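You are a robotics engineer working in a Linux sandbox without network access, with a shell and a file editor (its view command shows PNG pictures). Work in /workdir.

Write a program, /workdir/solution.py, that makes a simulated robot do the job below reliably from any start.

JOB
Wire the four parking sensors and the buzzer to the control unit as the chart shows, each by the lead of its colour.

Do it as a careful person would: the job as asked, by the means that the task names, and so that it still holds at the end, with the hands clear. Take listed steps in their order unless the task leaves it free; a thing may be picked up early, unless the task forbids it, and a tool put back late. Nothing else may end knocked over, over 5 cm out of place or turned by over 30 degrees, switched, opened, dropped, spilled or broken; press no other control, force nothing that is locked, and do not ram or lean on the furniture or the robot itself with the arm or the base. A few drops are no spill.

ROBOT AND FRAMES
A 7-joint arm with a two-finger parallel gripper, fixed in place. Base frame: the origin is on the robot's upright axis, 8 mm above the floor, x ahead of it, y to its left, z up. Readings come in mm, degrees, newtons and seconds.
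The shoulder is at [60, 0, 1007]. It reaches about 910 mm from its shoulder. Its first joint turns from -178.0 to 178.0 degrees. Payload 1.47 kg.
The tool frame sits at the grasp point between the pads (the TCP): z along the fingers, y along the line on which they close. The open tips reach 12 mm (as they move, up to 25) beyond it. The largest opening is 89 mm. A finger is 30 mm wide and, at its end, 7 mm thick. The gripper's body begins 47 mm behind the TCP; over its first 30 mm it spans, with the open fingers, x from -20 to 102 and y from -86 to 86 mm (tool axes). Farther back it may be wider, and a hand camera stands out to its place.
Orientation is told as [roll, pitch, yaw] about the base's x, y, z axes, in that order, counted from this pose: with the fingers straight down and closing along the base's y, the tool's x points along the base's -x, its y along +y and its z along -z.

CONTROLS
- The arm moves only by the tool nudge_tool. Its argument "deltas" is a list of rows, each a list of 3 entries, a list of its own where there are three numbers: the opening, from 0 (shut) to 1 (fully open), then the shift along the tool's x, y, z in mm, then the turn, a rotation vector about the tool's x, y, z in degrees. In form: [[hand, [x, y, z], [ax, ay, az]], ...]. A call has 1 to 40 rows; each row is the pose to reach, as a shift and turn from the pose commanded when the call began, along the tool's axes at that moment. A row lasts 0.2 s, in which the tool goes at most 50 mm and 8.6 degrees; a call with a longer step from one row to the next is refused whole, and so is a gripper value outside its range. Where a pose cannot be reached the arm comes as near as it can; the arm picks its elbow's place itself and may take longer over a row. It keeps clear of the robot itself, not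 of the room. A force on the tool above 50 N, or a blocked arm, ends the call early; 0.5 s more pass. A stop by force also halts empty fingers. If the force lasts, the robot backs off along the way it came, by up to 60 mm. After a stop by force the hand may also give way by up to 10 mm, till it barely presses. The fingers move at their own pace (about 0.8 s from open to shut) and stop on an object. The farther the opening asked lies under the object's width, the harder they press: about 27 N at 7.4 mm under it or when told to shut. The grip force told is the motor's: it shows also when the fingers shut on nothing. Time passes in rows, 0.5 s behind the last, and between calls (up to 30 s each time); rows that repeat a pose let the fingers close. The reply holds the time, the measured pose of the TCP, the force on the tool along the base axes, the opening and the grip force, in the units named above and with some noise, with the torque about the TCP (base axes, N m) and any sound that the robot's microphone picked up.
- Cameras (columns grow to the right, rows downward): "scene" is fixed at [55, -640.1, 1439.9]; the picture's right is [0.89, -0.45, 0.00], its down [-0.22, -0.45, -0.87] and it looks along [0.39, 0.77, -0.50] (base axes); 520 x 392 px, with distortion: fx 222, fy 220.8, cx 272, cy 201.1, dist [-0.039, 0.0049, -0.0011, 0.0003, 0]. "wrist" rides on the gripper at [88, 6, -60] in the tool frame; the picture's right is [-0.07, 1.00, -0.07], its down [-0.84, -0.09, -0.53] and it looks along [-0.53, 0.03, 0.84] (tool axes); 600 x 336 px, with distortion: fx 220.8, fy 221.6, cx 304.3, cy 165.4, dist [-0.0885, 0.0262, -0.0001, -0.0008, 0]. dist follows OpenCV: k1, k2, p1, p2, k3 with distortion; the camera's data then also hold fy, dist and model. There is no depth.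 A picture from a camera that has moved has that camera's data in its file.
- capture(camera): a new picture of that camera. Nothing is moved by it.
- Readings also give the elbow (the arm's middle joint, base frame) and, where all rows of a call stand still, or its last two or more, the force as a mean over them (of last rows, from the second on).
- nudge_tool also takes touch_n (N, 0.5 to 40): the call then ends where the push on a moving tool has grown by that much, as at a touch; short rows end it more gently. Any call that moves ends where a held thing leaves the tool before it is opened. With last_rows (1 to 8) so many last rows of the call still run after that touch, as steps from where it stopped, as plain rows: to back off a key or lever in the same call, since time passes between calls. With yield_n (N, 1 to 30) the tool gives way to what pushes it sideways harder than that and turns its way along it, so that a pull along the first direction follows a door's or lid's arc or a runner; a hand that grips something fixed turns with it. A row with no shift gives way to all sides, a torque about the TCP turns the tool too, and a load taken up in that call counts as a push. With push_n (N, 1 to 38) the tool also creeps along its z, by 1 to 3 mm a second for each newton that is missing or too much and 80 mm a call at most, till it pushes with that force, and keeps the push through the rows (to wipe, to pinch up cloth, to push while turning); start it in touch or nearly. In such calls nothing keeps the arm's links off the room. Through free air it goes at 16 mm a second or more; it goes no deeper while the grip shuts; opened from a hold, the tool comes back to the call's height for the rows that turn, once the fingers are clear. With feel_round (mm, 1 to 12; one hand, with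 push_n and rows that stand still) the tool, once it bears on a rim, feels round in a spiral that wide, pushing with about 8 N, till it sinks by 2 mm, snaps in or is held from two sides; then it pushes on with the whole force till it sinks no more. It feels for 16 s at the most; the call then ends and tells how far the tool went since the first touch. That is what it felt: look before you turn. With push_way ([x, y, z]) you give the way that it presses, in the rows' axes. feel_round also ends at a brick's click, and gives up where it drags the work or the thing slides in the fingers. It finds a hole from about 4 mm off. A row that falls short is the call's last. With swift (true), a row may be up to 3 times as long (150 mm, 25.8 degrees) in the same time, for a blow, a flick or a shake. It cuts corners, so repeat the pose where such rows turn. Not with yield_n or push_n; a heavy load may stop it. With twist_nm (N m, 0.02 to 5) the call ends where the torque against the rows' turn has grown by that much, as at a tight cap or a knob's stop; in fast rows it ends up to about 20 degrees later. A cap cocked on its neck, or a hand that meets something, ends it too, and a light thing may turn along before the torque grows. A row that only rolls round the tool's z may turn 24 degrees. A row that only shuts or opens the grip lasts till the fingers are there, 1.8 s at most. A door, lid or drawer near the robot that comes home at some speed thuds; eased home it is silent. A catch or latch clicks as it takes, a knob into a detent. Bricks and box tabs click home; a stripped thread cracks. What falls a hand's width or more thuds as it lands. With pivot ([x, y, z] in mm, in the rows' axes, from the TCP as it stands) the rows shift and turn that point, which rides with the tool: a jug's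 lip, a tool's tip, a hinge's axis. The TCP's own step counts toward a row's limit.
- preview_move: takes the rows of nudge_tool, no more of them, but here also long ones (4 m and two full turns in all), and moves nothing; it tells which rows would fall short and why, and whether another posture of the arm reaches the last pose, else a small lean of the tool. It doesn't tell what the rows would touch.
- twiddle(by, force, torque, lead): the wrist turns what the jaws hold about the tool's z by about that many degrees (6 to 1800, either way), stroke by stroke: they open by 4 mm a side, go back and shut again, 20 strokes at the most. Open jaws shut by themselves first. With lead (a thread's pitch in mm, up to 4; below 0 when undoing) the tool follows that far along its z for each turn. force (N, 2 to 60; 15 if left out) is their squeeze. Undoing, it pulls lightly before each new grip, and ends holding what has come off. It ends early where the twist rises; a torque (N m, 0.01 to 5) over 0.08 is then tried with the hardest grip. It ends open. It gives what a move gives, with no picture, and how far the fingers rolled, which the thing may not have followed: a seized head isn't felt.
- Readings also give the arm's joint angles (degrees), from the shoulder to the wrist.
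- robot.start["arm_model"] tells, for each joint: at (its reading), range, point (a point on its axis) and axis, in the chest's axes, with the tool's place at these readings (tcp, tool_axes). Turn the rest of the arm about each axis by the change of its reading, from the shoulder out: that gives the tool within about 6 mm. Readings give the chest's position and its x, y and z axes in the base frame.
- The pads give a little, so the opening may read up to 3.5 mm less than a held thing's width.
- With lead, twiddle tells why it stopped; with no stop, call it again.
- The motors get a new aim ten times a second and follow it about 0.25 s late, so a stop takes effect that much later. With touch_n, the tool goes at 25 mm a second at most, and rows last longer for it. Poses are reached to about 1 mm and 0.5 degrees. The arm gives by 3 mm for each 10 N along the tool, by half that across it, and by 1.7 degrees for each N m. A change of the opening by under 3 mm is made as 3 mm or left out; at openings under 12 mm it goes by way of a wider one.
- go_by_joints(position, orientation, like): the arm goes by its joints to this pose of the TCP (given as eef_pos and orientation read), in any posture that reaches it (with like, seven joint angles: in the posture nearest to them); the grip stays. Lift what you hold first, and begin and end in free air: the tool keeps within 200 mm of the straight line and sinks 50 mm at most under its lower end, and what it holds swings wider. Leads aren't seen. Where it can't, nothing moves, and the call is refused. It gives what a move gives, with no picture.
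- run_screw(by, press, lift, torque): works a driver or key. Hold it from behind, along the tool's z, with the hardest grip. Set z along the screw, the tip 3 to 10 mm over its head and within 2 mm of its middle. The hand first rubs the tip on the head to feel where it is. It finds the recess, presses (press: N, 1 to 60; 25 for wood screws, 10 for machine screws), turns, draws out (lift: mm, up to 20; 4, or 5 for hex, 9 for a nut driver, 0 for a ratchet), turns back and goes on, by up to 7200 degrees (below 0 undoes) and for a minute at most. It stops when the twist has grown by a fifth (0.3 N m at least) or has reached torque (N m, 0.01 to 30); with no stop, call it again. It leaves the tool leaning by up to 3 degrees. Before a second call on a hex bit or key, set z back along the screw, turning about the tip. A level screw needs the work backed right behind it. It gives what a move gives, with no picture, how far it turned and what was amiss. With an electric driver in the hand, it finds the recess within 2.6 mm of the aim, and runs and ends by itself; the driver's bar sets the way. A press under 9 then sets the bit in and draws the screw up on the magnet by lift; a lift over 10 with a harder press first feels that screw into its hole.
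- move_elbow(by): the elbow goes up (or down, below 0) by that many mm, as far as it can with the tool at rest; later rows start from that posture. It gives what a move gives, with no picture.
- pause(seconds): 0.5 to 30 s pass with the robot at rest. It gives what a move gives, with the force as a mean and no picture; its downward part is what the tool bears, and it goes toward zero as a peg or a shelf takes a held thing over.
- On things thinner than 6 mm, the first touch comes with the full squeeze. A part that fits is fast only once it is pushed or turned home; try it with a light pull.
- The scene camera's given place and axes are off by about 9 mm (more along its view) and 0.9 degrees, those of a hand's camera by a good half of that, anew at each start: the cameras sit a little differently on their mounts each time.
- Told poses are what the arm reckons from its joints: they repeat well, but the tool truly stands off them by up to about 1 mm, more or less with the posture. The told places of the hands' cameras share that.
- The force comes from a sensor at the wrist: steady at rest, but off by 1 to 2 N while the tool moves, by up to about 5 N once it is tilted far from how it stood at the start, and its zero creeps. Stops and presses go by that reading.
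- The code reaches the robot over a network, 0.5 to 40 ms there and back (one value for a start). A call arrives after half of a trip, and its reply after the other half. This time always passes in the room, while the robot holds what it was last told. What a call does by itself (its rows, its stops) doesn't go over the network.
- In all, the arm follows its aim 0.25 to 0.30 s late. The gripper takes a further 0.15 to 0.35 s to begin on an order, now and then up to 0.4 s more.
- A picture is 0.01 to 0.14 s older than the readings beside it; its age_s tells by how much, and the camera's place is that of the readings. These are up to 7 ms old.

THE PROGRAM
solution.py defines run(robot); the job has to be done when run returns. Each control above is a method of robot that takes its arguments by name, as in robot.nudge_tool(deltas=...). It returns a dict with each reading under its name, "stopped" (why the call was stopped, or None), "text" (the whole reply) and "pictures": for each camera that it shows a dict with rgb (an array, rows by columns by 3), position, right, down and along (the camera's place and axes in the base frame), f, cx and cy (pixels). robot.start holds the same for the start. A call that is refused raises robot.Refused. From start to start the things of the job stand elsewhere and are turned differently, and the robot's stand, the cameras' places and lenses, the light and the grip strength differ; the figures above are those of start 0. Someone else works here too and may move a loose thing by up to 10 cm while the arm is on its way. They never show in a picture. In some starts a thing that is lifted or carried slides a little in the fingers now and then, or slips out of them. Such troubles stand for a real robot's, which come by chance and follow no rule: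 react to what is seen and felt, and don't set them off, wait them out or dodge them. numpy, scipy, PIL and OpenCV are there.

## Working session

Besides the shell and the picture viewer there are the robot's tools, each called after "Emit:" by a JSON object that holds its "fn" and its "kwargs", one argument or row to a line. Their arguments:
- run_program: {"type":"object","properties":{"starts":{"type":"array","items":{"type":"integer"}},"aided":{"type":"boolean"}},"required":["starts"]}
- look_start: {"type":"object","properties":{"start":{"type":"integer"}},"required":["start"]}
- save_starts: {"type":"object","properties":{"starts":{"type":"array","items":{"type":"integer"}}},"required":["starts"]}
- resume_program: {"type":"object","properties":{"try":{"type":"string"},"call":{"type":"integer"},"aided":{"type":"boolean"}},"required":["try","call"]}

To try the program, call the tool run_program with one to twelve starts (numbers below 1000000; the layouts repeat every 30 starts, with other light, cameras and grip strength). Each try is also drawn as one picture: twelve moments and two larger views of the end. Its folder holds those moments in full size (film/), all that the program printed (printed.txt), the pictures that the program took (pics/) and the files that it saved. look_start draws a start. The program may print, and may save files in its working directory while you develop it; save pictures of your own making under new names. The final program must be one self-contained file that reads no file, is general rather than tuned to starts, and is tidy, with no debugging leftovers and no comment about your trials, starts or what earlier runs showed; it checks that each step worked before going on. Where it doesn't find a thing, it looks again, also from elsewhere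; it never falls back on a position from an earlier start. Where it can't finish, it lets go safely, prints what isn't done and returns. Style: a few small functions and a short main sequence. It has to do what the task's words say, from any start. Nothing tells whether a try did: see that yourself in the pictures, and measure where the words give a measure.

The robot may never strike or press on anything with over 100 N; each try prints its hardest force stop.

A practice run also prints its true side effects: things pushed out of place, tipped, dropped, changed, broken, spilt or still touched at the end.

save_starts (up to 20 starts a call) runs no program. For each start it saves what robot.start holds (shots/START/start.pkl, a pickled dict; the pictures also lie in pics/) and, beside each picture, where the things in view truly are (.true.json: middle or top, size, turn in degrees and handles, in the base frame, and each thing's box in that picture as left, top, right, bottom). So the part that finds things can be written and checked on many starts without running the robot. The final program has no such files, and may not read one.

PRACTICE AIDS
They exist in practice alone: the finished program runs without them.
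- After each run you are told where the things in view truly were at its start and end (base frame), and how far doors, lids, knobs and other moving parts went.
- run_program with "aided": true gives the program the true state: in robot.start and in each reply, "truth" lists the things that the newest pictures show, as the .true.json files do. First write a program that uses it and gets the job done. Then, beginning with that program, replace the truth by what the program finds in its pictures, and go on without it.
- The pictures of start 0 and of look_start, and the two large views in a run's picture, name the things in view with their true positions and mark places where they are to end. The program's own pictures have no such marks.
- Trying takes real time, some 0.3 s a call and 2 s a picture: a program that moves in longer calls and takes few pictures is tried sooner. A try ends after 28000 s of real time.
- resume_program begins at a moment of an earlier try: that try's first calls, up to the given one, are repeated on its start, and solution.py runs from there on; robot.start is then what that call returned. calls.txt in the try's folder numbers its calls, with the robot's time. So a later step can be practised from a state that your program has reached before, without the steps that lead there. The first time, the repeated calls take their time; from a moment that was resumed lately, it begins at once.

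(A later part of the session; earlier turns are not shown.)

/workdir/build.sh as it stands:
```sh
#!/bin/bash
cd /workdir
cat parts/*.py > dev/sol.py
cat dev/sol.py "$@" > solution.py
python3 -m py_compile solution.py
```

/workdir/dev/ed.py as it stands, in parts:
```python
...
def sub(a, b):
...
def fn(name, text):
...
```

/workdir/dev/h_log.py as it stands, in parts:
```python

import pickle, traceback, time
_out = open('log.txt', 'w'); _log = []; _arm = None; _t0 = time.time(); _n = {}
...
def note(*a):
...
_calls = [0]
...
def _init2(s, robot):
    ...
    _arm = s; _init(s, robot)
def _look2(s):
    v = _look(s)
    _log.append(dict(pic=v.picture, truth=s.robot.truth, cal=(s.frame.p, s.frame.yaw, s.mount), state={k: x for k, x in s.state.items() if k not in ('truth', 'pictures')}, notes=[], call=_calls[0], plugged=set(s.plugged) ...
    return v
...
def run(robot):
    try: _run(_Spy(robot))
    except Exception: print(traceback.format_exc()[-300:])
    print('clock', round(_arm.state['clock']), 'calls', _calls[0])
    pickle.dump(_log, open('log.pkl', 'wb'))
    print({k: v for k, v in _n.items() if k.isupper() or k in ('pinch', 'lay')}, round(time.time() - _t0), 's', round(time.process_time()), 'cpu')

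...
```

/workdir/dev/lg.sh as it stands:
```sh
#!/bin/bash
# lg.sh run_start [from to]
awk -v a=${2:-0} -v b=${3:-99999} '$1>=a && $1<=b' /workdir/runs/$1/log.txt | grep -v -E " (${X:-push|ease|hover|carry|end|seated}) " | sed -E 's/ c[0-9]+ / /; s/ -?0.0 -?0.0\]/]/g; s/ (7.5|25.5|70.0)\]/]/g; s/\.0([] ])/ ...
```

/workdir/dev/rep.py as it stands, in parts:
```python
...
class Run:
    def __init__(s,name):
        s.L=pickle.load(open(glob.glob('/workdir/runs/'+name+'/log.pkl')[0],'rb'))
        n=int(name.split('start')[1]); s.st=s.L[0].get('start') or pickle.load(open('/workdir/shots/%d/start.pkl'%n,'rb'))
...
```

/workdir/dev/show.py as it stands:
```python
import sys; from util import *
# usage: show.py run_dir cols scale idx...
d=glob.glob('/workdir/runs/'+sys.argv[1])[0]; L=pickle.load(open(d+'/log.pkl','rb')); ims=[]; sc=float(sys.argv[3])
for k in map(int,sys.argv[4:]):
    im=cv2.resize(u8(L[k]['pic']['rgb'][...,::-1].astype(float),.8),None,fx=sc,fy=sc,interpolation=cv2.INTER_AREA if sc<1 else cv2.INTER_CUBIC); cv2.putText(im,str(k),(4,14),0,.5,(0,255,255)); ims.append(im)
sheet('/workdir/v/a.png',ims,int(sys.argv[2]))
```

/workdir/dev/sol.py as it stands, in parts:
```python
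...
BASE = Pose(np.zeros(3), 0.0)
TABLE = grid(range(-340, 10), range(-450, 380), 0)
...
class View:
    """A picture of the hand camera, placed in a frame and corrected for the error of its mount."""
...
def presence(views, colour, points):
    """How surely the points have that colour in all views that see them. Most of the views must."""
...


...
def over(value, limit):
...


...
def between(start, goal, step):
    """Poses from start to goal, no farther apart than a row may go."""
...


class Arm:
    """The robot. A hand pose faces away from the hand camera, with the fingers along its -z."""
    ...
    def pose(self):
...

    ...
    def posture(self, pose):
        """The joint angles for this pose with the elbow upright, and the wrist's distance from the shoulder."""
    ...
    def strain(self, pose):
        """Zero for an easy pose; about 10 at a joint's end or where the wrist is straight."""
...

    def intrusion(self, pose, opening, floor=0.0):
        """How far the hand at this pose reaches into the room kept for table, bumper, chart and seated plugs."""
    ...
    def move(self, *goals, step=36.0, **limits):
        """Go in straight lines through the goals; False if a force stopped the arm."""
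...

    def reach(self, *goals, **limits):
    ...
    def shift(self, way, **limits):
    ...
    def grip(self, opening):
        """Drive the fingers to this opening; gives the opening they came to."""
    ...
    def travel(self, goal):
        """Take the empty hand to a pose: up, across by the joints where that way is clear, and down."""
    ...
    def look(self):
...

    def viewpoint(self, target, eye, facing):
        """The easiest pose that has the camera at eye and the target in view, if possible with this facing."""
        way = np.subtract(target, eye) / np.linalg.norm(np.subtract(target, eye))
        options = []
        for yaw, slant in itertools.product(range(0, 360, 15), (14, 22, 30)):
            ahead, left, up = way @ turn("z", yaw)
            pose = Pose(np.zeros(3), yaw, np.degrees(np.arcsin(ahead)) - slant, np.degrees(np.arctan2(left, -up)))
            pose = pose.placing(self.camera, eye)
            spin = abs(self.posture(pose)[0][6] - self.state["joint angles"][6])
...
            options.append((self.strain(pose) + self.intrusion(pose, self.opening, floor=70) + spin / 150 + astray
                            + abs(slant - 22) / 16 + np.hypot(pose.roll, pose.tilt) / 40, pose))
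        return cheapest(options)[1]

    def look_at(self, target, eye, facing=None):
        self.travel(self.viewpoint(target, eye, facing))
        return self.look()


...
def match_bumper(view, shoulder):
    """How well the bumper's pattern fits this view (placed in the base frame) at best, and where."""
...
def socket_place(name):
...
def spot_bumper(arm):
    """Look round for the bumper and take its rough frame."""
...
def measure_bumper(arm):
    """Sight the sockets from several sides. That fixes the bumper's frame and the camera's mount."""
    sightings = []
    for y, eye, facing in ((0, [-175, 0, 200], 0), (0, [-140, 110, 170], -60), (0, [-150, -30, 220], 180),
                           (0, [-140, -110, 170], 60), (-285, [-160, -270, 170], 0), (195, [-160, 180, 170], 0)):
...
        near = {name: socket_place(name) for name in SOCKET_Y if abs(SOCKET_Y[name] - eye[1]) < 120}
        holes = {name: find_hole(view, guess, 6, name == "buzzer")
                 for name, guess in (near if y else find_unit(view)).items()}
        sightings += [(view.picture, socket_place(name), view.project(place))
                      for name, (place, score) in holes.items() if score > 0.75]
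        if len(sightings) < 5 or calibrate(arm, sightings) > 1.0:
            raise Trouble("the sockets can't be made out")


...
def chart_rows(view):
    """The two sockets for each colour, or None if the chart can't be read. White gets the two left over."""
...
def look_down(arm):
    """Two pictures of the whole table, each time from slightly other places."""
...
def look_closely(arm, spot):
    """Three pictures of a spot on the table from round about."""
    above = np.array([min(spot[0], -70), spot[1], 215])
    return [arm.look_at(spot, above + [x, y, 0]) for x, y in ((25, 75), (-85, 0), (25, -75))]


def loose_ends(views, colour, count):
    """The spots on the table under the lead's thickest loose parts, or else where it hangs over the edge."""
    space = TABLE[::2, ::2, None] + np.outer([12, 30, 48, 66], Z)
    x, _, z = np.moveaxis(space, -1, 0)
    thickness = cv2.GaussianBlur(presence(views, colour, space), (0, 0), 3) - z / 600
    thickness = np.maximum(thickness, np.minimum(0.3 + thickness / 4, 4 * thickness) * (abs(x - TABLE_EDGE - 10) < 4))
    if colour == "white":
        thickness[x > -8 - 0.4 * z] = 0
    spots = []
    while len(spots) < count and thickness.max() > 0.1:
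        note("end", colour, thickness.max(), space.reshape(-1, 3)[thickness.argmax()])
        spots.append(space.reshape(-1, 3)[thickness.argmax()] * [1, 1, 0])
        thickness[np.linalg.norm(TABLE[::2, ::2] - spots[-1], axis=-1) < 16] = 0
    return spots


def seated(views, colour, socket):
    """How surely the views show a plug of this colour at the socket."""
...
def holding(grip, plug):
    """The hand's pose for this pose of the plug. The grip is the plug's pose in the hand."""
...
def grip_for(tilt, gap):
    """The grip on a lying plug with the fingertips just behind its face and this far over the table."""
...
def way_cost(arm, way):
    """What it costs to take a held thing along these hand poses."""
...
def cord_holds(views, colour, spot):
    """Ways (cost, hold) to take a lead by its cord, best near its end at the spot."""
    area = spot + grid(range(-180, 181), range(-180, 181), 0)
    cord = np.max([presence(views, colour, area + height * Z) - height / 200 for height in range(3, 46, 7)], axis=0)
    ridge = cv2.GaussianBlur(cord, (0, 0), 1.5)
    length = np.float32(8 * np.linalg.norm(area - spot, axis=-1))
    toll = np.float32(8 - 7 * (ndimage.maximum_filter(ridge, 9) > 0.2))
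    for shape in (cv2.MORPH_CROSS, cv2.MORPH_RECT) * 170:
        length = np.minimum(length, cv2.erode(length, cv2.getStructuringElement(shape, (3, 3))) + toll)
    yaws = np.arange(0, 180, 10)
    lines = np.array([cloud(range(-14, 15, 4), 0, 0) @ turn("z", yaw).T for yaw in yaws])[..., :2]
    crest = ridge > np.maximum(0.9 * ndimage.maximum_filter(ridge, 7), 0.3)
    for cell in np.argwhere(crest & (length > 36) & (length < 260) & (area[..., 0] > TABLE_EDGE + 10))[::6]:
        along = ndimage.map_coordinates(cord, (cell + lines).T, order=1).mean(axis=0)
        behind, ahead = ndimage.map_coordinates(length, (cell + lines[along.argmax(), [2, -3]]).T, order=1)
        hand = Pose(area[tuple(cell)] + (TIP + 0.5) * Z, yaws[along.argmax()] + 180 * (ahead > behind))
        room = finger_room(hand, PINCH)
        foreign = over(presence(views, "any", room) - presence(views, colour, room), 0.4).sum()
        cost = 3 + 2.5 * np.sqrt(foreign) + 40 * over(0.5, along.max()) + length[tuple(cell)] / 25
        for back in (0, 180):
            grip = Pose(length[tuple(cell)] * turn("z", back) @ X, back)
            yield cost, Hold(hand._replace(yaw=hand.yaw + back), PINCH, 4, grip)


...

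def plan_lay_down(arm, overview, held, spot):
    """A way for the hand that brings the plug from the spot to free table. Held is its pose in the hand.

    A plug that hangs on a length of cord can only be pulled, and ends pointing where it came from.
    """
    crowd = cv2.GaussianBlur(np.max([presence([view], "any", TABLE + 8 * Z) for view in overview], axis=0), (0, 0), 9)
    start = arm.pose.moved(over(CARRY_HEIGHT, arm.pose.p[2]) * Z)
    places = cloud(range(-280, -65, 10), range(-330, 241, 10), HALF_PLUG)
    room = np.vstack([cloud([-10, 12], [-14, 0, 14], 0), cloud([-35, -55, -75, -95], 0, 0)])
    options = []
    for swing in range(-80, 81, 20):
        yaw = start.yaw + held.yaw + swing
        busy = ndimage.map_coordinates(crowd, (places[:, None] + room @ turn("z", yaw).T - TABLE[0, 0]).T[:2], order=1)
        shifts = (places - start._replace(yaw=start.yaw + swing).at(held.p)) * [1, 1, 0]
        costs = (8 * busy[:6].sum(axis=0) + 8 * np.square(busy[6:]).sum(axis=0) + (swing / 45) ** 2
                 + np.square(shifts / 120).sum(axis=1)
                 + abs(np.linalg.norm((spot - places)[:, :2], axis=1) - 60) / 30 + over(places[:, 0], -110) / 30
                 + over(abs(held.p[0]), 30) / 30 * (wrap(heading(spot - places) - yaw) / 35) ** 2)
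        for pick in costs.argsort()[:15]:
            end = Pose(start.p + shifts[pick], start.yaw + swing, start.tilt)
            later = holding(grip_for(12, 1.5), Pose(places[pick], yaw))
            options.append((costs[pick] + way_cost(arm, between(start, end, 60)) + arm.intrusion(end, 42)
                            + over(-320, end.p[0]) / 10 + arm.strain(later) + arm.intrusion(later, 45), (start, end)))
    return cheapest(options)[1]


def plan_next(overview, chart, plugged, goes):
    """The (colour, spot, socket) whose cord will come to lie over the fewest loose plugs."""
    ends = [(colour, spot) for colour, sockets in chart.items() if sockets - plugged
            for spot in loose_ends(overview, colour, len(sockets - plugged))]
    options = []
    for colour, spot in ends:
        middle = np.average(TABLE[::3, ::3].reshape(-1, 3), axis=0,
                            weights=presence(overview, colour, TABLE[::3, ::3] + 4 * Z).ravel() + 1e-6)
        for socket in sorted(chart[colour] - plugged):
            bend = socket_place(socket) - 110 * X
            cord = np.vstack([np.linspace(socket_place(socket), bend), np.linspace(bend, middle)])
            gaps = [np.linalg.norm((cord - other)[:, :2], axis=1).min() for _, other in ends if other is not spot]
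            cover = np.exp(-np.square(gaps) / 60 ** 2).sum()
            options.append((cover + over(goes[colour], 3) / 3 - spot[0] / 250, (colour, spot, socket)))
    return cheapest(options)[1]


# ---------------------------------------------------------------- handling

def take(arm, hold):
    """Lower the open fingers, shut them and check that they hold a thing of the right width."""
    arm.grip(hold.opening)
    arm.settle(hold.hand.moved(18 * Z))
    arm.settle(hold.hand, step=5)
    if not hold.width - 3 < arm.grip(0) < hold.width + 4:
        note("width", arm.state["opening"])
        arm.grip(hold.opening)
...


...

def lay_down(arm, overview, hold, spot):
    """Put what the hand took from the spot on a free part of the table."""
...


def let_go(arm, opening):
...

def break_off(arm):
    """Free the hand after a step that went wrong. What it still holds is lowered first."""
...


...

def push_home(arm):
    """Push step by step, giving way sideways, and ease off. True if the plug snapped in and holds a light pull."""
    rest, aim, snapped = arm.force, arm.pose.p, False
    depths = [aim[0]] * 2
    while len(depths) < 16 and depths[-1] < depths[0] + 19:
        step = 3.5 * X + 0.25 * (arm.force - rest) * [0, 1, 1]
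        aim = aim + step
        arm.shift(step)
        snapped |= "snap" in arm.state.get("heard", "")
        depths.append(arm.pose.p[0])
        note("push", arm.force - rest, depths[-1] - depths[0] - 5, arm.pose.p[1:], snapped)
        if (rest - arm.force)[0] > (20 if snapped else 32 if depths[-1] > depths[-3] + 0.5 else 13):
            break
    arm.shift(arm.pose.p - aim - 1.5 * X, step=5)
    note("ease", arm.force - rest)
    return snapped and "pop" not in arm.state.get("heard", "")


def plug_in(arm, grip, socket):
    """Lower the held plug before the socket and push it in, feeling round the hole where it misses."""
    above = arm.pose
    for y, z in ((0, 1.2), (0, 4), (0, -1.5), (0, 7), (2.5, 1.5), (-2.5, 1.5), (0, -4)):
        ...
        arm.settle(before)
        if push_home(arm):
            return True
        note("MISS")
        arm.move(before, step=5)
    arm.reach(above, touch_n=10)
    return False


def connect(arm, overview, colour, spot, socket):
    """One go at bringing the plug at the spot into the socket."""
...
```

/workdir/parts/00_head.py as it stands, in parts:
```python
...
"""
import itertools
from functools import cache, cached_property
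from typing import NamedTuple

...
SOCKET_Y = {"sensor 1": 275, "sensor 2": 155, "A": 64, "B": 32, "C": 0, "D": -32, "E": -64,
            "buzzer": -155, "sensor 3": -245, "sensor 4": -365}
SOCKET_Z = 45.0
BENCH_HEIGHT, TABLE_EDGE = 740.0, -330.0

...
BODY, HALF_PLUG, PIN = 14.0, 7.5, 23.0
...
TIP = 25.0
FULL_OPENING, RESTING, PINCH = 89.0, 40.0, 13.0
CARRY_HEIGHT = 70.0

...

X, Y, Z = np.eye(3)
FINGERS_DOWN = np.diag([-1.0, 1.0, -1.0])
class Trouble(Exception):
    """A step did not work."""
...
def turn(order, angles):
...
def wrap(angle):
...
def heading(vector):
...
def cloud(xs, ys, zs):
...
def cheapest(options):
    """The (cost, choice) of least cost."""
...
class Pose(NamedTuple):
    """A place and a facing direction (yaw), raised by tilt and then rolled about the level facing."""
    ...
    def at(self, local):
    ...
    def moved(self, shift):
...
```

```bash
cd /workdir/dev; python3 - <<'E'
from ed import *
sub('TABLE_EDGE = 740.0, -330.0','TABLE_EDGE = 740.0, -323.0')
sub('''    thickness = np.maximum(thickness, np.minimum(0.3 + thickness / 4, 4 * thickness) * (abs(x - TABLE_EDGE - 10) < 4))
''','''    thickness[(thickness > 0.1) & (thickness < 0.35) & (abs(x - TABLE_EDGE - 5) < 4)] = 0.35
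''')
sub("(length > 36) & (length < 260) & (area[..., 0] > TABLE_EDGE + 10)","(length > 36) & (length < 260) & (area[..., 0] > TABLE_EDGE)")
fn('plan_lay_down','''
def plan_lay_down(arm, overview, held, spot):
    """A way for the hand that brings the plug from the spot to free table. Held is its pose in the hand.

    A plug that hangs on a length of cord can only be pulled, and ends pointing where it came from.
    """
    crowd = np.max([presence([view], "any", TABLE + 8 * Z) for view in overview], axis=0)
    crowd = cv2.GaussianBlur(crowd * (np.linalg.norm(TABLE - spot, axis=-1) > 16), (0, 0), 9)
    start = arm.pose.moved(over(CARRY_HEIGHT, arm.pose.p[2]) * Z)
    places = cloud(range(-260, -45, 10), range(-330, 241, 10), 0)
    room = np.vstack([cloud([-10, 12], [-16, 0, 16], 0), cloud(range(-135, -30, 20), 0, 0)])
    place_costs = (abs(np.linalg.norm(spot - places, axis=1) - 50) / 20
                   + over(places[:, 0], -85) / 20 + over(-220, places[:, 0]) / 15)
    options = []
    for swing in range(-80, 81, 20):
        yaw = start.yaw + held.yaw + swing
        busy = ndimage.map_coordinates(crowd, (places[:, None] + room @ turn("z", yaw).T - TABLE[0, 0]).T[:2], order=1)
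        shifts = (places - start._replace(yaw=start.yaw + swing).at(held.p)) * [1, 1, 0]
        costs = (place_costs + 8 * busy[:6].sum(axis=0) + 12 * np.square(busy[6:]).sum(axis=0)
                 + (swing / 45) ** 2 + np.square(shifts / 120).sum(axis=1)
                 + over(abs(held.p[0]), 30) / 30 * (wrap(heading(spot - places) - yaw) / 35) ** 2)
        for pick in costs.argsort()[:20]:
            end = Pose(start.p + shifts[pick], start.yaw + swing, start.tilt)
            later = holding(grip_for(12, 1.5), Pose(places[pick] + HALF_PLUG * Z, yaw))
            options.append((costs[pick] + way_cost(arm, between(start, end, 60)) + arm.intrusion(end, 42)
                            + over(TABLE_EDGE, end.p[0]) / 10 + arm.strain(later) + arm.intrusion(later, 50),
                            (start, end)))
    return cheapest(options)[1]


def plan_haul(hand):
    """A way for the hand that lifts a hanging plug over the table's edge by its cord."""
    y = hand.p[1]
    return [hand._replace(p=np.array(place))
            for place in ([-55, y, 285], [-110, y - np.copysign(190, y), CARRY_HEIGHT])]
''')
fn('plan_next','''
def plan_next(overview, chart, plugged, goes):
    """The next (colour, spot, socket): an easy plug whose cord will come to lie over few loose ones."""
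    ends = [(colour, spot) for colour, sockets in chart.items() if sockets - plugged
            for spot in loose_ends(overview, colour, len(sockets - plugged))]
    table, options = TABLE[::3, ::3].reshape(-1, 3), []
    for colour, spot in ends:
        middle = np.average(table, axis=0, weights=presence(overview, colour, table + 4 * Z) + 1e-6)
        others = [other for _, other in ends if other is not spot]
        hard = spot[0] > -62 or any(np.linalg.norm(other - spot) < 30 for other in others)
        cost = 0.6 * hard + over(goes[colour], 3) / 3 - spot[0] / 250 - over(-250, spot[0]) / 100
        for socket in sorted(chart[colour] - plugged):
            bend = socket_place(socket) - 110 * X
            cord = np.vstack([np.linspace(socket_place(socket), bend), np.linspace(bend, middle)])
            gaps = [np.linalg.norm((cord - other)[:, :2], axis=1).min() for other in others]
            cover = np.exp(-np.square(gaps) / 60 ** 2).sum()
            options.append((cost + cover - 0.5 * socket.startswith("sensor"), (colour, spot, socket)))
    return cheapest(options)[1]
''')
fn('lay_down','''
def lay_down(arm, hold, way):
    """Carry what the hand holds along the way, and put it on the table there."""
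    note("lay", way[-1], way[-1].at(hold.grip.p))
    arm.reach(*way, touch_n=10)
    arm.shift((hold.hand.p[2] + 1 - way[-1].p[2]) * Z, step=5, touch_n=5)
    let_go(arm, hold.opening)
''')
sub('''    take(arm, hold)
    lay_down(arm, overview, hold, spot)''','''    take(arm, hold)
    hanging = plug is None and spot[0] < TABLE_EDGE + 15
    lay_down(arm, hold, plan_haul(arm.pose) if hanging else plan_lay_down(arm, overview, hold.grip, spot))''')
sub('''        lay_down(arm, overview, hold, spot)''','''        lay_down(arm, hold, plan_lay_down(arm, overview, grip, spot))''')
fn('push_home','''
def push_home(arm):
    """Push step by step, giving way sideways, and ease off.

    Gives whether the plug snapped in and holds a light pull, and how far the hand went.
    """
    rest, aim, snapped = arm.force, arm.pose.p, False
    depths = [aim[0]] * 2
    while len(depths) < 16 and depths[-1] < depths[0] + STROKE:
        step = 3.5 * X + 0.25 * (arm.force - rest) * [0, 1, 1]
        aim = aim + step
        arm.shift(step)
        snapped |= "snap" in arm.state.get("heard", "")
        depths.append(arm.pose.p[0])
        note("push", arm.force - rest, depths[-1] - depths[0] - 5, arm.pose.p[1:], snapped)
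        if (rest - arm.force)[0] > (20 if snapped else 32 if depths[-1] > depths[-3] + 0.5 else 13):
            break
    arm.shift(arm.pose.p - aim - 1.5 * X, step=5)
    note("ease", arm.force - rest)
    return snapped and "pop" not in arm.state.get("heard", ""), depths[-1] - depths[0]
''')
sub('''        if push_home(arm):
            return True
        note("MISS")
        arm.move(before, step=5)
''','''        fast, stroke = push_home(arm)
        if fast:
            return True
        note("MISS")
        arm.move(before, step=5)
        if stroke >= STROKE:
            break
''')
sub('CARRY_HEIGHT = 70.0','CARRY_HEIGHT, STROKE = 70.0, 19.0')
sub('''        view = arm.look_at([0, y, SOCKET_Z], eye, facing)''','''        view = arm.look_at([0, y, SOCKET_Z], eye + arm.dice.uniform(-12, 12, 3), facing)''')
E
cat > ../parts/80_main.py <<'E'
# ---------------------------------------------------------------- the job

def survey(arm):
    """Find and measure the bumper, and give what its chart says."""
    spot_bumper(arm)
    measure_bumper(arm)
    for eye in ([-170, 0, 400], [-130, -70, 380], [-150, 60, 350], [-200, -30, 330]):
        chart = chart_rows(arm.look_at([150, -30, 260], eye, 0))
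        if chart:
            return chart
        note("CHART")
    raise Trouble("the chart can't be read")


def check_sockets(arm, chart):
    """See anew which sockets hold a plug of the right colour."""
    arm.plugged = set()
    views = look_down(arm)
    note("seated", " ".join("%s=%.2f" % (name[-1], seated(views, colour, name)) for colour in chart for name in sorted(chart[colour]) if seated(views, colour, name) < 0.7))
    arm.plugged = {socket for colour in chart for socket in chart[colour] if seated(views, colour, socket) > 0.3}


def work_on(arm, chart, goes):
    """Have one go at a loose plug. Where none is left, check the sockets."""
    overview = look_down(arm)
    job = plan_next(overview, chart, arm.plugged, goes)
    if job:
        goes[job[0]] += 1
        connect(arm, overview, *job)
    if job is None or arm.plugged == set(SOCKET_Y):
        check_sockets(arm, chart)


def attempt(step, arm, *details):
    """What the step gives, or None if it went wrong."""
    try:
        return step(arm, *details)
    except (Trouble, arm.robot.Refused) as trouble:
        note("TROUBLE", trouble)
        return None


def run(robot):
    arm, chart, goes = Arm(robot), None, Counter()
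    arm.grip(RESTING)
    for _ in range(4):
        chart = chart or attempt(survey, arm)
    for _ in range(MOST_GOES if chart else 0):
        attempt(work_on, arm, chart, goes)
        attempt(free_hand, arm)
        if arm.plugged == set(SOCKET_Y):
            return
    print("Not done: no lead is plugged into", ", ".join(sorted(set(SOCKET_Y) - arm.plugged)))
E
python3 - <<'E'
from ed import *
fn('break_off','''
def free_hand(arm):
    """Bring the hand to rest after a step that was broken off. What it still holds is lowered first."""
    if arm.opening == 0 and arm.state["opening"] > 0.8:
        arm.shift(-over(arm.pose.p[0], -75) * X, touch_n=8)
        arm.shift(-over(arm.pose.p[2], TIP + 8) * Z, step=5, touch_n=5)
    if arm.opening != RESTING:
        let_go(arm, max(arm.state["opening"] + 6, PINCH))
''')
sub('import itertools\n','import itertools\nfrom collections import Counter\n')
sub("X, Y, Z = np.eye(3)","MOST_GOES = 40\n\nX, Y, Z = np.eye(3)")
s=open('h_log.py').read()
s=s.replace('''    _log.append(dict(pic''','''    _flush()
    _log.append(dict(pic''').replace("    pickle.dump(_log, open('log.pkl', 'wb'))\n","    _flush()\n").replace("def _look2(s):",'''def _flush():
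    if _log:
        with open('log.pkl', 'ab') as f: pickle.dump(_log[-1], f)
        _log[-1] = dict(notes=[])
def _look2(s):''').replace("'cpu')","'cpu', resource.getrusage(0).ru_maxrss // 1000, 'MB')").replace("import pickle, traceback, time","import pickle, traceback, time, resource\ncv2.setNumThreads(1)")
s=s.replace("    print('clock', round(_arm.state['clock']), 'calls', _calls[0])\n","").replace("print({k: v","print('clock', round(_arm.state['clock']), {k: v")
open('h_log.py','w').write(s)
s=open('util.py').read()+'''
def load(p):
    f=open(p,'rb'); L=[]
    try:
        while True: L.append(pickle.load(f))
    except Exception: pass
    return L[0] if L and isinstance(L[0],list) else L
'''
open('util.py','w').write(s)
s=open('rep.py').read().replace("pickle.load(open(glob.glob('/workdir/runs/'+name+'/log.pkl')[0],'rb'))","load(glob.glob('/workdir/runs/'+name+'/log.pkl')[0])"); open('rep.py','w').write(s)
s=open('show.py').read().replace("pickle.load(open(d+'/log.pkl','rb'))","load(d+'/log.pkl')"); open('show.py','w').write(s)
E
cd ..; ./build.sh dev/h_log.py; grep -n "1098\.\|1097\.\|109[0-9]" runs/018_start8/calls.txt | head -5; grep -m2 " 1098 \|^1098" runs/018_start8/log.txt
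```

```text
611:611 1093.6 s go_by_joints
612:612 1095.0 s pause
613:613 1095.3 s capture
614:614 1097.8 s go_by_joints
615:615 1099.1 s pause
1098 #101 c616 end blue 0.77 [-172.0 -176.0 12.0]
1098 #101 c616 end white 0.20 [-246.0 2.0 12.0]
```

```bash
cd /workdir/dev; python3 - <<'E'
from ed import *
fn('spot_bumper','''
def spot_bumper(arm):
    """Look round for the bumper and take its rough frame."""
    arm.frame, arm.mount, best = BASE, np.zeros(6), (0.0, None)
    shoulder, lookout = arm.shoulder, [370, 0, 95]
    ahead, side = heading(arm.pose.p - shoulder), np.sign(arm.state["joint angles"][6])
    if arm.pose.p[2] < shoulder[2] - 40:
        arm.reach(arm.pose._replace(p=Pose(shoulder, ahead).at(lookout)))
    for swing, enough in ((0, 0.75), (-50, 0.75), (50, 0.6), (-100, 0.6), (100, 0.6)):
        bearing = ahead + swing * np.sign(ahead)
        if arm.swing(Pose(Pose(shoulder, bearing).at(lookout), bearing + 22 * side, 8)):
            best = max(best, match_bumper(arm.look(), shoulder), key=lambda fit: fit[0])
        if best[0] > enough:
            break
    if best[0] < 0.5:
        raise Trouble("the bumper is not in sight")
    arm.frame = best[1]
    front = arm.look_at([0, -45, SOCKET_Z], [-250, -45, 420], 0)
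    match, frame = match_bumper(View(front.picture, BASE, arm.mount), shoulder)
    note("bumper", best[0], match)
    if match < 0.6:
        raise Trouble("the bumper is not where it seemed")
    arm.frame = frame
''')
E
cat > mkres.sh <<'E'
#!/bin/bash
# mkres.sh run_start : build a solution that resumes with that run's calibration
cat > /workdir/dev/h_res.py <<F

import sys; sys.path.insert(0, '/workdir/dev')
def _first(n):
    f = open('/workdir/runs/$1/log.pkl', 'rb'); e = pickle.load(f)
    return e[:n] if isinstance(e, list) else [e] + [pickle.load(f) for _ in range(n - 1)]
_L = _first(16); _run2 = run
def survey(arm):
    arm.frame, arm.mount = Pose(*_L[-1]['cal'][:2]), _L[-1]['cal'][2]
    chart = dict(red={'sensor 1', 'B'}, yellow={'sensor 2', 'D'}, green={'sensor 3', 'A'}, blue={'sensor 4', 'E'}, white={'buzzer', 'C'})
    check_sockets(arm, chart); return chart
def _init3(s, robot):
    robot.start = _L[0]['start']; _init2(s, robot); s.state = robot.pause(seconds=0.5)
Arm.__init__ = _init3
MOST_GOES = ${2:-6}
F
/workdir/build.sh dev/h_log.py dev/h_res.py
E
chmod +x mkres.sh; ./mkres.sh 018_start8 5; python3 - <<'E'
import pickle,numpy as np
print(sorted(round(pickle.load(open(f'/workdir/shots/{s}/start.pkl','rb'))['eef_pos'][2]) for s in range(30)))
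E
```

```text
[1017, 1020, 1020, 1021, 1022, 1024, 1024, 1031, 1033, 1035, 1043, 1046, 1050, 1053, 1054, 1061, 1064, 1065, 1068, 1078, 1082, 1090, 1090, 1094, 1100, 1103, 1106, 1110, 1111, 1115]
```

Emit:
{"fn": "resume_program", "kwargs": {
  "try": "018_start8",
  "call": 611,
  "aided": true
}}

```text
start 8: the program ran to its end; ended at 1373 s after 159 calls; force stops 0; side effects: none; picture: runs/019_start8/film.png
truly, at the start (base frame, mm): red lead middle [508.0, 562.0, 744.0]; red plug middle [406.0, 426.0, 749.0], turned 166.0 degrees; red plug middle [522.0, 400.0, 749.0], turned -33.0 degrees; yellow lead middle [576.0, 478.0, 745.0]; yellow plug middle [548.0, 329.0, 749.0], turned -106.0 degrees; yellow plug middle [575.0, 315.0, 749.0], turned 118.0 degrees; green lead middle [528.0, 107.0, 744.0]; green plug middle [508.0, 273.0, 749.0], turned 133.0 degrees; green plug middle [549.0, 251.0, 749.0], turned -141.0 degrees; blue lead middle [446.0, 58.0, 744.0]; blue plug middle [434.0, 179.0, 749.0], turned -87.0 degrees; blue plug middle [473.0, 242.0, 749.0], turned 72.0 degrees; white lead middle [316.0, 394.0, 726.0]; white plug middle [331.0, 237.0, 749.0], turned -161.0 degrees; white plug middle [371.0, 251.0, 749.0], turned -159.0 degrees
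truly, at the end (base frame, mm): red lead middle [489.0, 449.0, 757.0]; red plug middle [617.0, 311.0, 786.0], turned -150.0 degrees; red plug middle [645.0, 553.0, 786.0], turned -99.0 degrees; yellow lead middle [484.0, 357.0, 756.0]; yellow plug middle [631.0, 434.0, 786.0], turned -132.0 degrees; yellow plug middle [610.0, 248.0, 786.0], turned 88.0 degrees; green lead middle [497.0, 211.0, 766.0]; green plug middle [621.0, 343.0, 787.0], turned -178.0 degrees; green plug middle [585.0, 36.0, 786.0], turned 81.0 degrees; blue lead middle [434.0, -124.0, 750.0]; blue plug middle [571.0, -83.0, 785.0], turned 65.0 degrees; blue plug middle [549.0, -37.0, 750.0], turned -163.0 degrees; white lead middle [511.0, 204.0, 769.0]; white plug middle [418.0, 339.0, 749.0], turned 63.0 degrees; white plug middle [613.0, 280.0, 786.0], turned -97.0 degrees
Not done: no lead is plugged into E, buzzer, sensor 4
clock 1373 {'CONNECT': 5, 'pinch': 4, 'lay': 3, 'TROUBLE': 4} 1354 s 13 cpu 229 MB
```

```bash
cd /workdir/dev; X='push|ease|carry' ./lg.sh 019_start8; python3 - <<'E'
from rep import *
R=Run('019_start8'); print(len(R.L))
E
```

```text
1100 #1 seated E=0.00 4=0.00 r=0.00
1106 #3 end blue 0.93 8 -386 12
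1106 #3 end blue 0.90 -8 -386 12
1106 #3 end white 0.35 -320 -2 12
1124 #6 find 0.00 0.00
1124 #6 CONNECT blue E 8 -386 0 None
1124 #6 hold 9.33 (<-93 -356 520> 13.00 4) -150
1124 #6 pinch
1139 #6 lay <-164 -232 139 -0.1 0> -50 -330 70
1143 #6 TROUBLE stopped in row 2: touch
1157 #8 end blue 0.93 -4 -386 12
1157 #8 end blue 0.87 -16 -374 30
1157 #8 end white 0.35 -320 0 12
1168 #11 find 0.18 0.11
1168 #11 CONNECT white buzzer -320 None
1168 #11 hold 4.48 (<-283 2 180> 13.00 4) 37
1168 #11 pinch
1182 #11 lay <-110 -187 179 0.1 -0.1> -147 -187 70
1221 #13 end blue 0.93 -4 -386 12
1221 #13 end blue 0.87 -16 -374 30
1221 #13 end white 0.73 -216 36 12
1238 #16 find 0.00 0.00
1238 #16 CONNECT blue E -4 -386 0 None
1238 #16 hold 9.32 (<-113 -347 520> 13.00 4) -158
1238 #16 pinch
1250 #16 lay <-180 -228 139 -0.1 0> -60 -330 70
1254 #16 TROUBLE stopped in row 3: touch
1269 #18 end blue 0.91 6 -384 12
1269 #18 end blue 0.88 -12 -374 30
1269 #18 end white 0.73 -216 36 12
1287 #21 find 0.00 0.00
1287 #21 CONNECT blue E 6 -384 0 None
1287 #21 hold 32.54 (<-49 -365 0> 13.00 4) 90
1287 #21 pinch
1299 #21 width 0.00
1301 #21 TROUBLE the fingers did not get it
1314 #23 end blue 0.78 -170 -176 12
1314 #23 end blue 0.47 -162 -190 12
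1314 #23 end white 0.72 -216 36 12
1325 #26 find 0.83 0.68
1325 #26 CONNECT blue sensor 4 -162 -190 0 <-171 -176 120>
1325 #26 hold 0.95 (<-166 -183 29 120 12 0> 27 15.00) 4.2 0 -22
1333 #27 hover 0.89 1.5 0
1333 #27 hold 0.95 (<-167 -182 29 120 12 0> 27 15.00) 4.2 0 -22
1357 #28 inhand <4.6 0 -23 0 -12 0> 0.1 0.4 -0 0
1362 #28 TROUBLE something is in the hand's way
29
```

```bash
cd /workdir/dev; python3 show.py 019_start8 3 0.8 0 1 12 13 22 23
```

```text
(no output)
```

View /workdir/v/a.png

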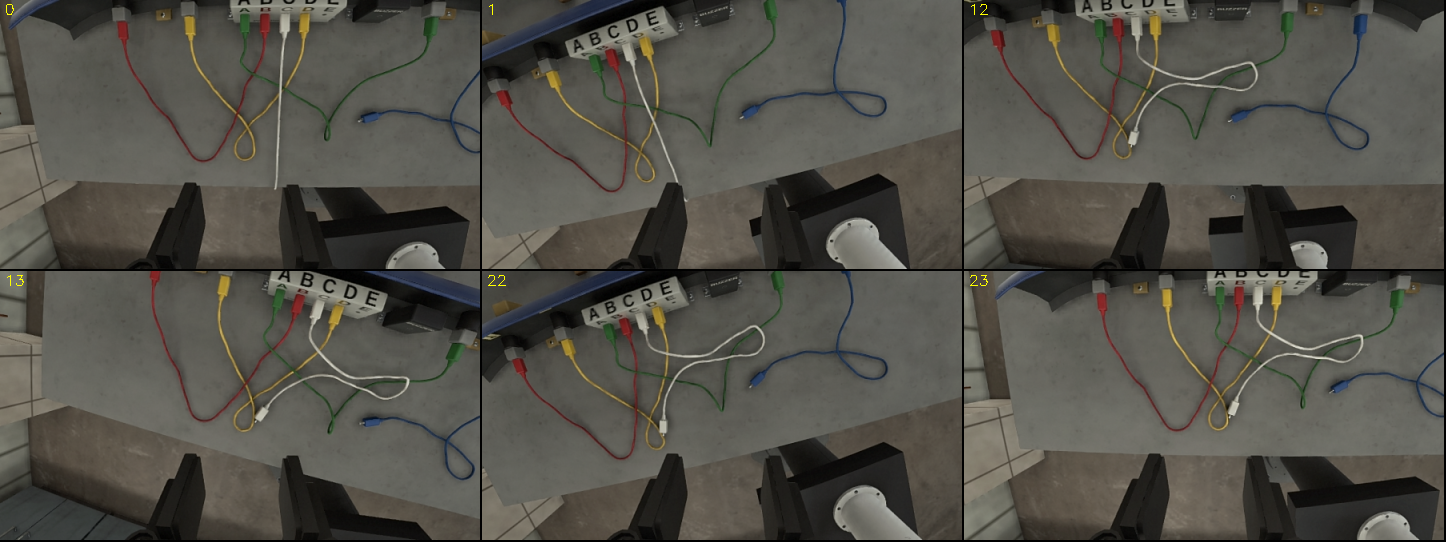

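```bash
cd /workdir/dev; python3 - <<'E'
from ed import *
sub("def viewpoint(self, target, eye, facing):","def viewpoint(self, target, eye, facing, leeway):")
sub("astray = 0 if facing is None else (wrap(yaw - facing) / 50) ** 2 + over(slant, 22) / 8","astray = (wrap(yaw - facing) ** 2 + 4 * (slant - 22) ** 2) / leeway ** 2")
sub('''    def look_at(self, target, eye, facing=None):
        self.travel(self.viewpoint(target, eye, facing))''','''    def look_at(self, target, eye, facing=0, leeway=50):
        self.travel(self.viewpoint(target, eye, facing, leeway))''')
sub("[-250, -45, 420], 0)","[-250, -45, 420])"); sub("[150, -30, 260], eye, 0)","[150, -30, 260], eye)")
sub("arm.look_at(spot, above + [x, y, 0]) for","arm.look_at(spot, above + [x, y, 0], leeway=np.inf) for")
fn('look_down','''
def look_down(arm, aim=-155):
    """Two pictures of the table's whole width, each time from slightly other places."""
    eyes = cloud(np.clip(arm.shoulder[0] + 420, -150, -60), [65, -135], 440) + arm.dice.uniform(-15, 15, 3)
    return [arm.look_at([aim, eye[1], 0], eye, 180, leeway=5)
            for eye in sorted(eyes, key=lambda eye: abs(eye[1] - arm.pose.p[1]))]
''')
sub('''    views = look_down(arm)
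    note("seated"''','''    views = look_down(arm, aim=-100)
    note("seated"''')
E
cd ..; ./build.sh dev/h_log.py; cd dev; cat > t19.py <<'E'
from rep import *
R=Run('018_start4'); a=R.arm(5)
class A(Arm):
    shoulder=None
a.__class__=A; a.opening=40
looks=[([0,-45,45],[-250,-45,420],0,50)]+[([0,y,45],e,f,50) for y,e,f in ((0, [-175, 0, 200], 0), (0, [-140, 110, 170], -60), (0, [-150, -30, 220], 180),(0, [-140, -110, 170], 60), (-285, [-160, -270, 170], 0), (195, [-160, 180, 170], 0))]+[([150,-30,260],[-170,0,400],0,50)]
for sx,sy in ((-430,-370),(-430,-100),(-430,160),(-560,-370),(-560,0),(-690,-200),(-690,100)):
    a.shoulder=np.array([sx,sy,265.]); out=[]
    x=np.clip(sx+420,-150,-60)
    for l in looks+[([t,y,0],[x,y,440],180,5) for t in (-155,-100) for y in (65,-135)]:
        p=a.viewpoint(*l); out.append('%d/%d:%.0f'%(wrap(p.yaw),p.tilt,a.strain(p)+a.intrusion(p,40,70)))
        a.state=dict(a.state); a.state['joint angles']=a.posture(p)[0]
    print(sx,sy,*out)
o=[]
for s in range(40):
    st=pickle.load(open(f'/workdir/shots/{s}/start.pkl','rb')); b=Arm(types.SimpleNamespace(start=st)); w=st['pictures']['wrist']; al=np.array(w['along'])@b.pose.axes; r=np.array(w['right'])@b.pose.axes
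    ax=np.degrees(np.arctan2(al[0],-al[2])); o.append((ax,ax-np.degrees(np.arctan(w['cy']/w['fy'])),np.degrees(np.arctan2(-b.camera[0]-15,b.camera[2]+22)),heading(r)+90,w['f']))
print(np.round([np.min(o,0),np.mean(o,0),np.max(o,0)],1))
E
python3 t19.py
```

```text
-430 -370 0/11:0 0/26:0 -45/32:0 -180/-54:2 15/18:0 15/25:0 15/29:0 0/43:0 -180/-9:0 -180/-9:0 -180/-16:0 -180/-16:0
-430 -100 0/3:9 15/16:0 -45/32:0 75/-13:7 30/24:0 -15/29:0 15/29:0 15/29:0 -180/-9:1 -180/-9:9 -180/-16:3 -180/-16:15
-430 160 0/11:0 -15/24:0 -30/24:0 -150/-52:3 45/32:0 0/29:0 -30/10:3 -30/34:0 -180/-9:5 -180/-9:0 -180/-16:10 -180/-16:0
-560 -370 0/11:0 0/26:0 -45/32:0 165/-50:3 15/26:0 15/25:0 0/29:0 0/43:0 -180/-20:0 -180/-20:0 -180/-27:0 -180/-27:0
-560 0 45/1:0 -45/9:1 -45/32:0 90/-6:5 45/32:0 -15/29:0 15/29:0 15/37:5 -180/-20:4 -180/-20:1 -180/-27:6 -180/-27:2
-690 -200 -15/10:0 0/26:0 -45/32:0 -90/-21:5 30/32:0 -45/15:1 0/29:0 0/43:0 -180/-21:0 -180/-21:0 -180/-28:0 -180/-28:0
-690 100 15/10:0 -15/32:1 -45/32:0 -135/-47:3 60/27:0 0/29:0 -45/8:1 -15/50:5 -180/-21:0 -180/-21:0 -180/-28:0 -180/-28:0
[[ 26.1 -11.   39.9 173.8 207.2]
 [ 30.4  -3.4  42.1 179.4 251.5]
 [ 35.9   3.8  44.1 185.  313.5]]
```

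```bash
cd /workdir/dev; python3 - <<'E'
from ed import *
sub("aim=-155","aim=-135"); sub("aim=-100","aim=-95"); sub("-150, -60), [65","-150, -25), [65")
E
cd ..; ./build.sh dev/h_log.py
```

```text
(no output)
```

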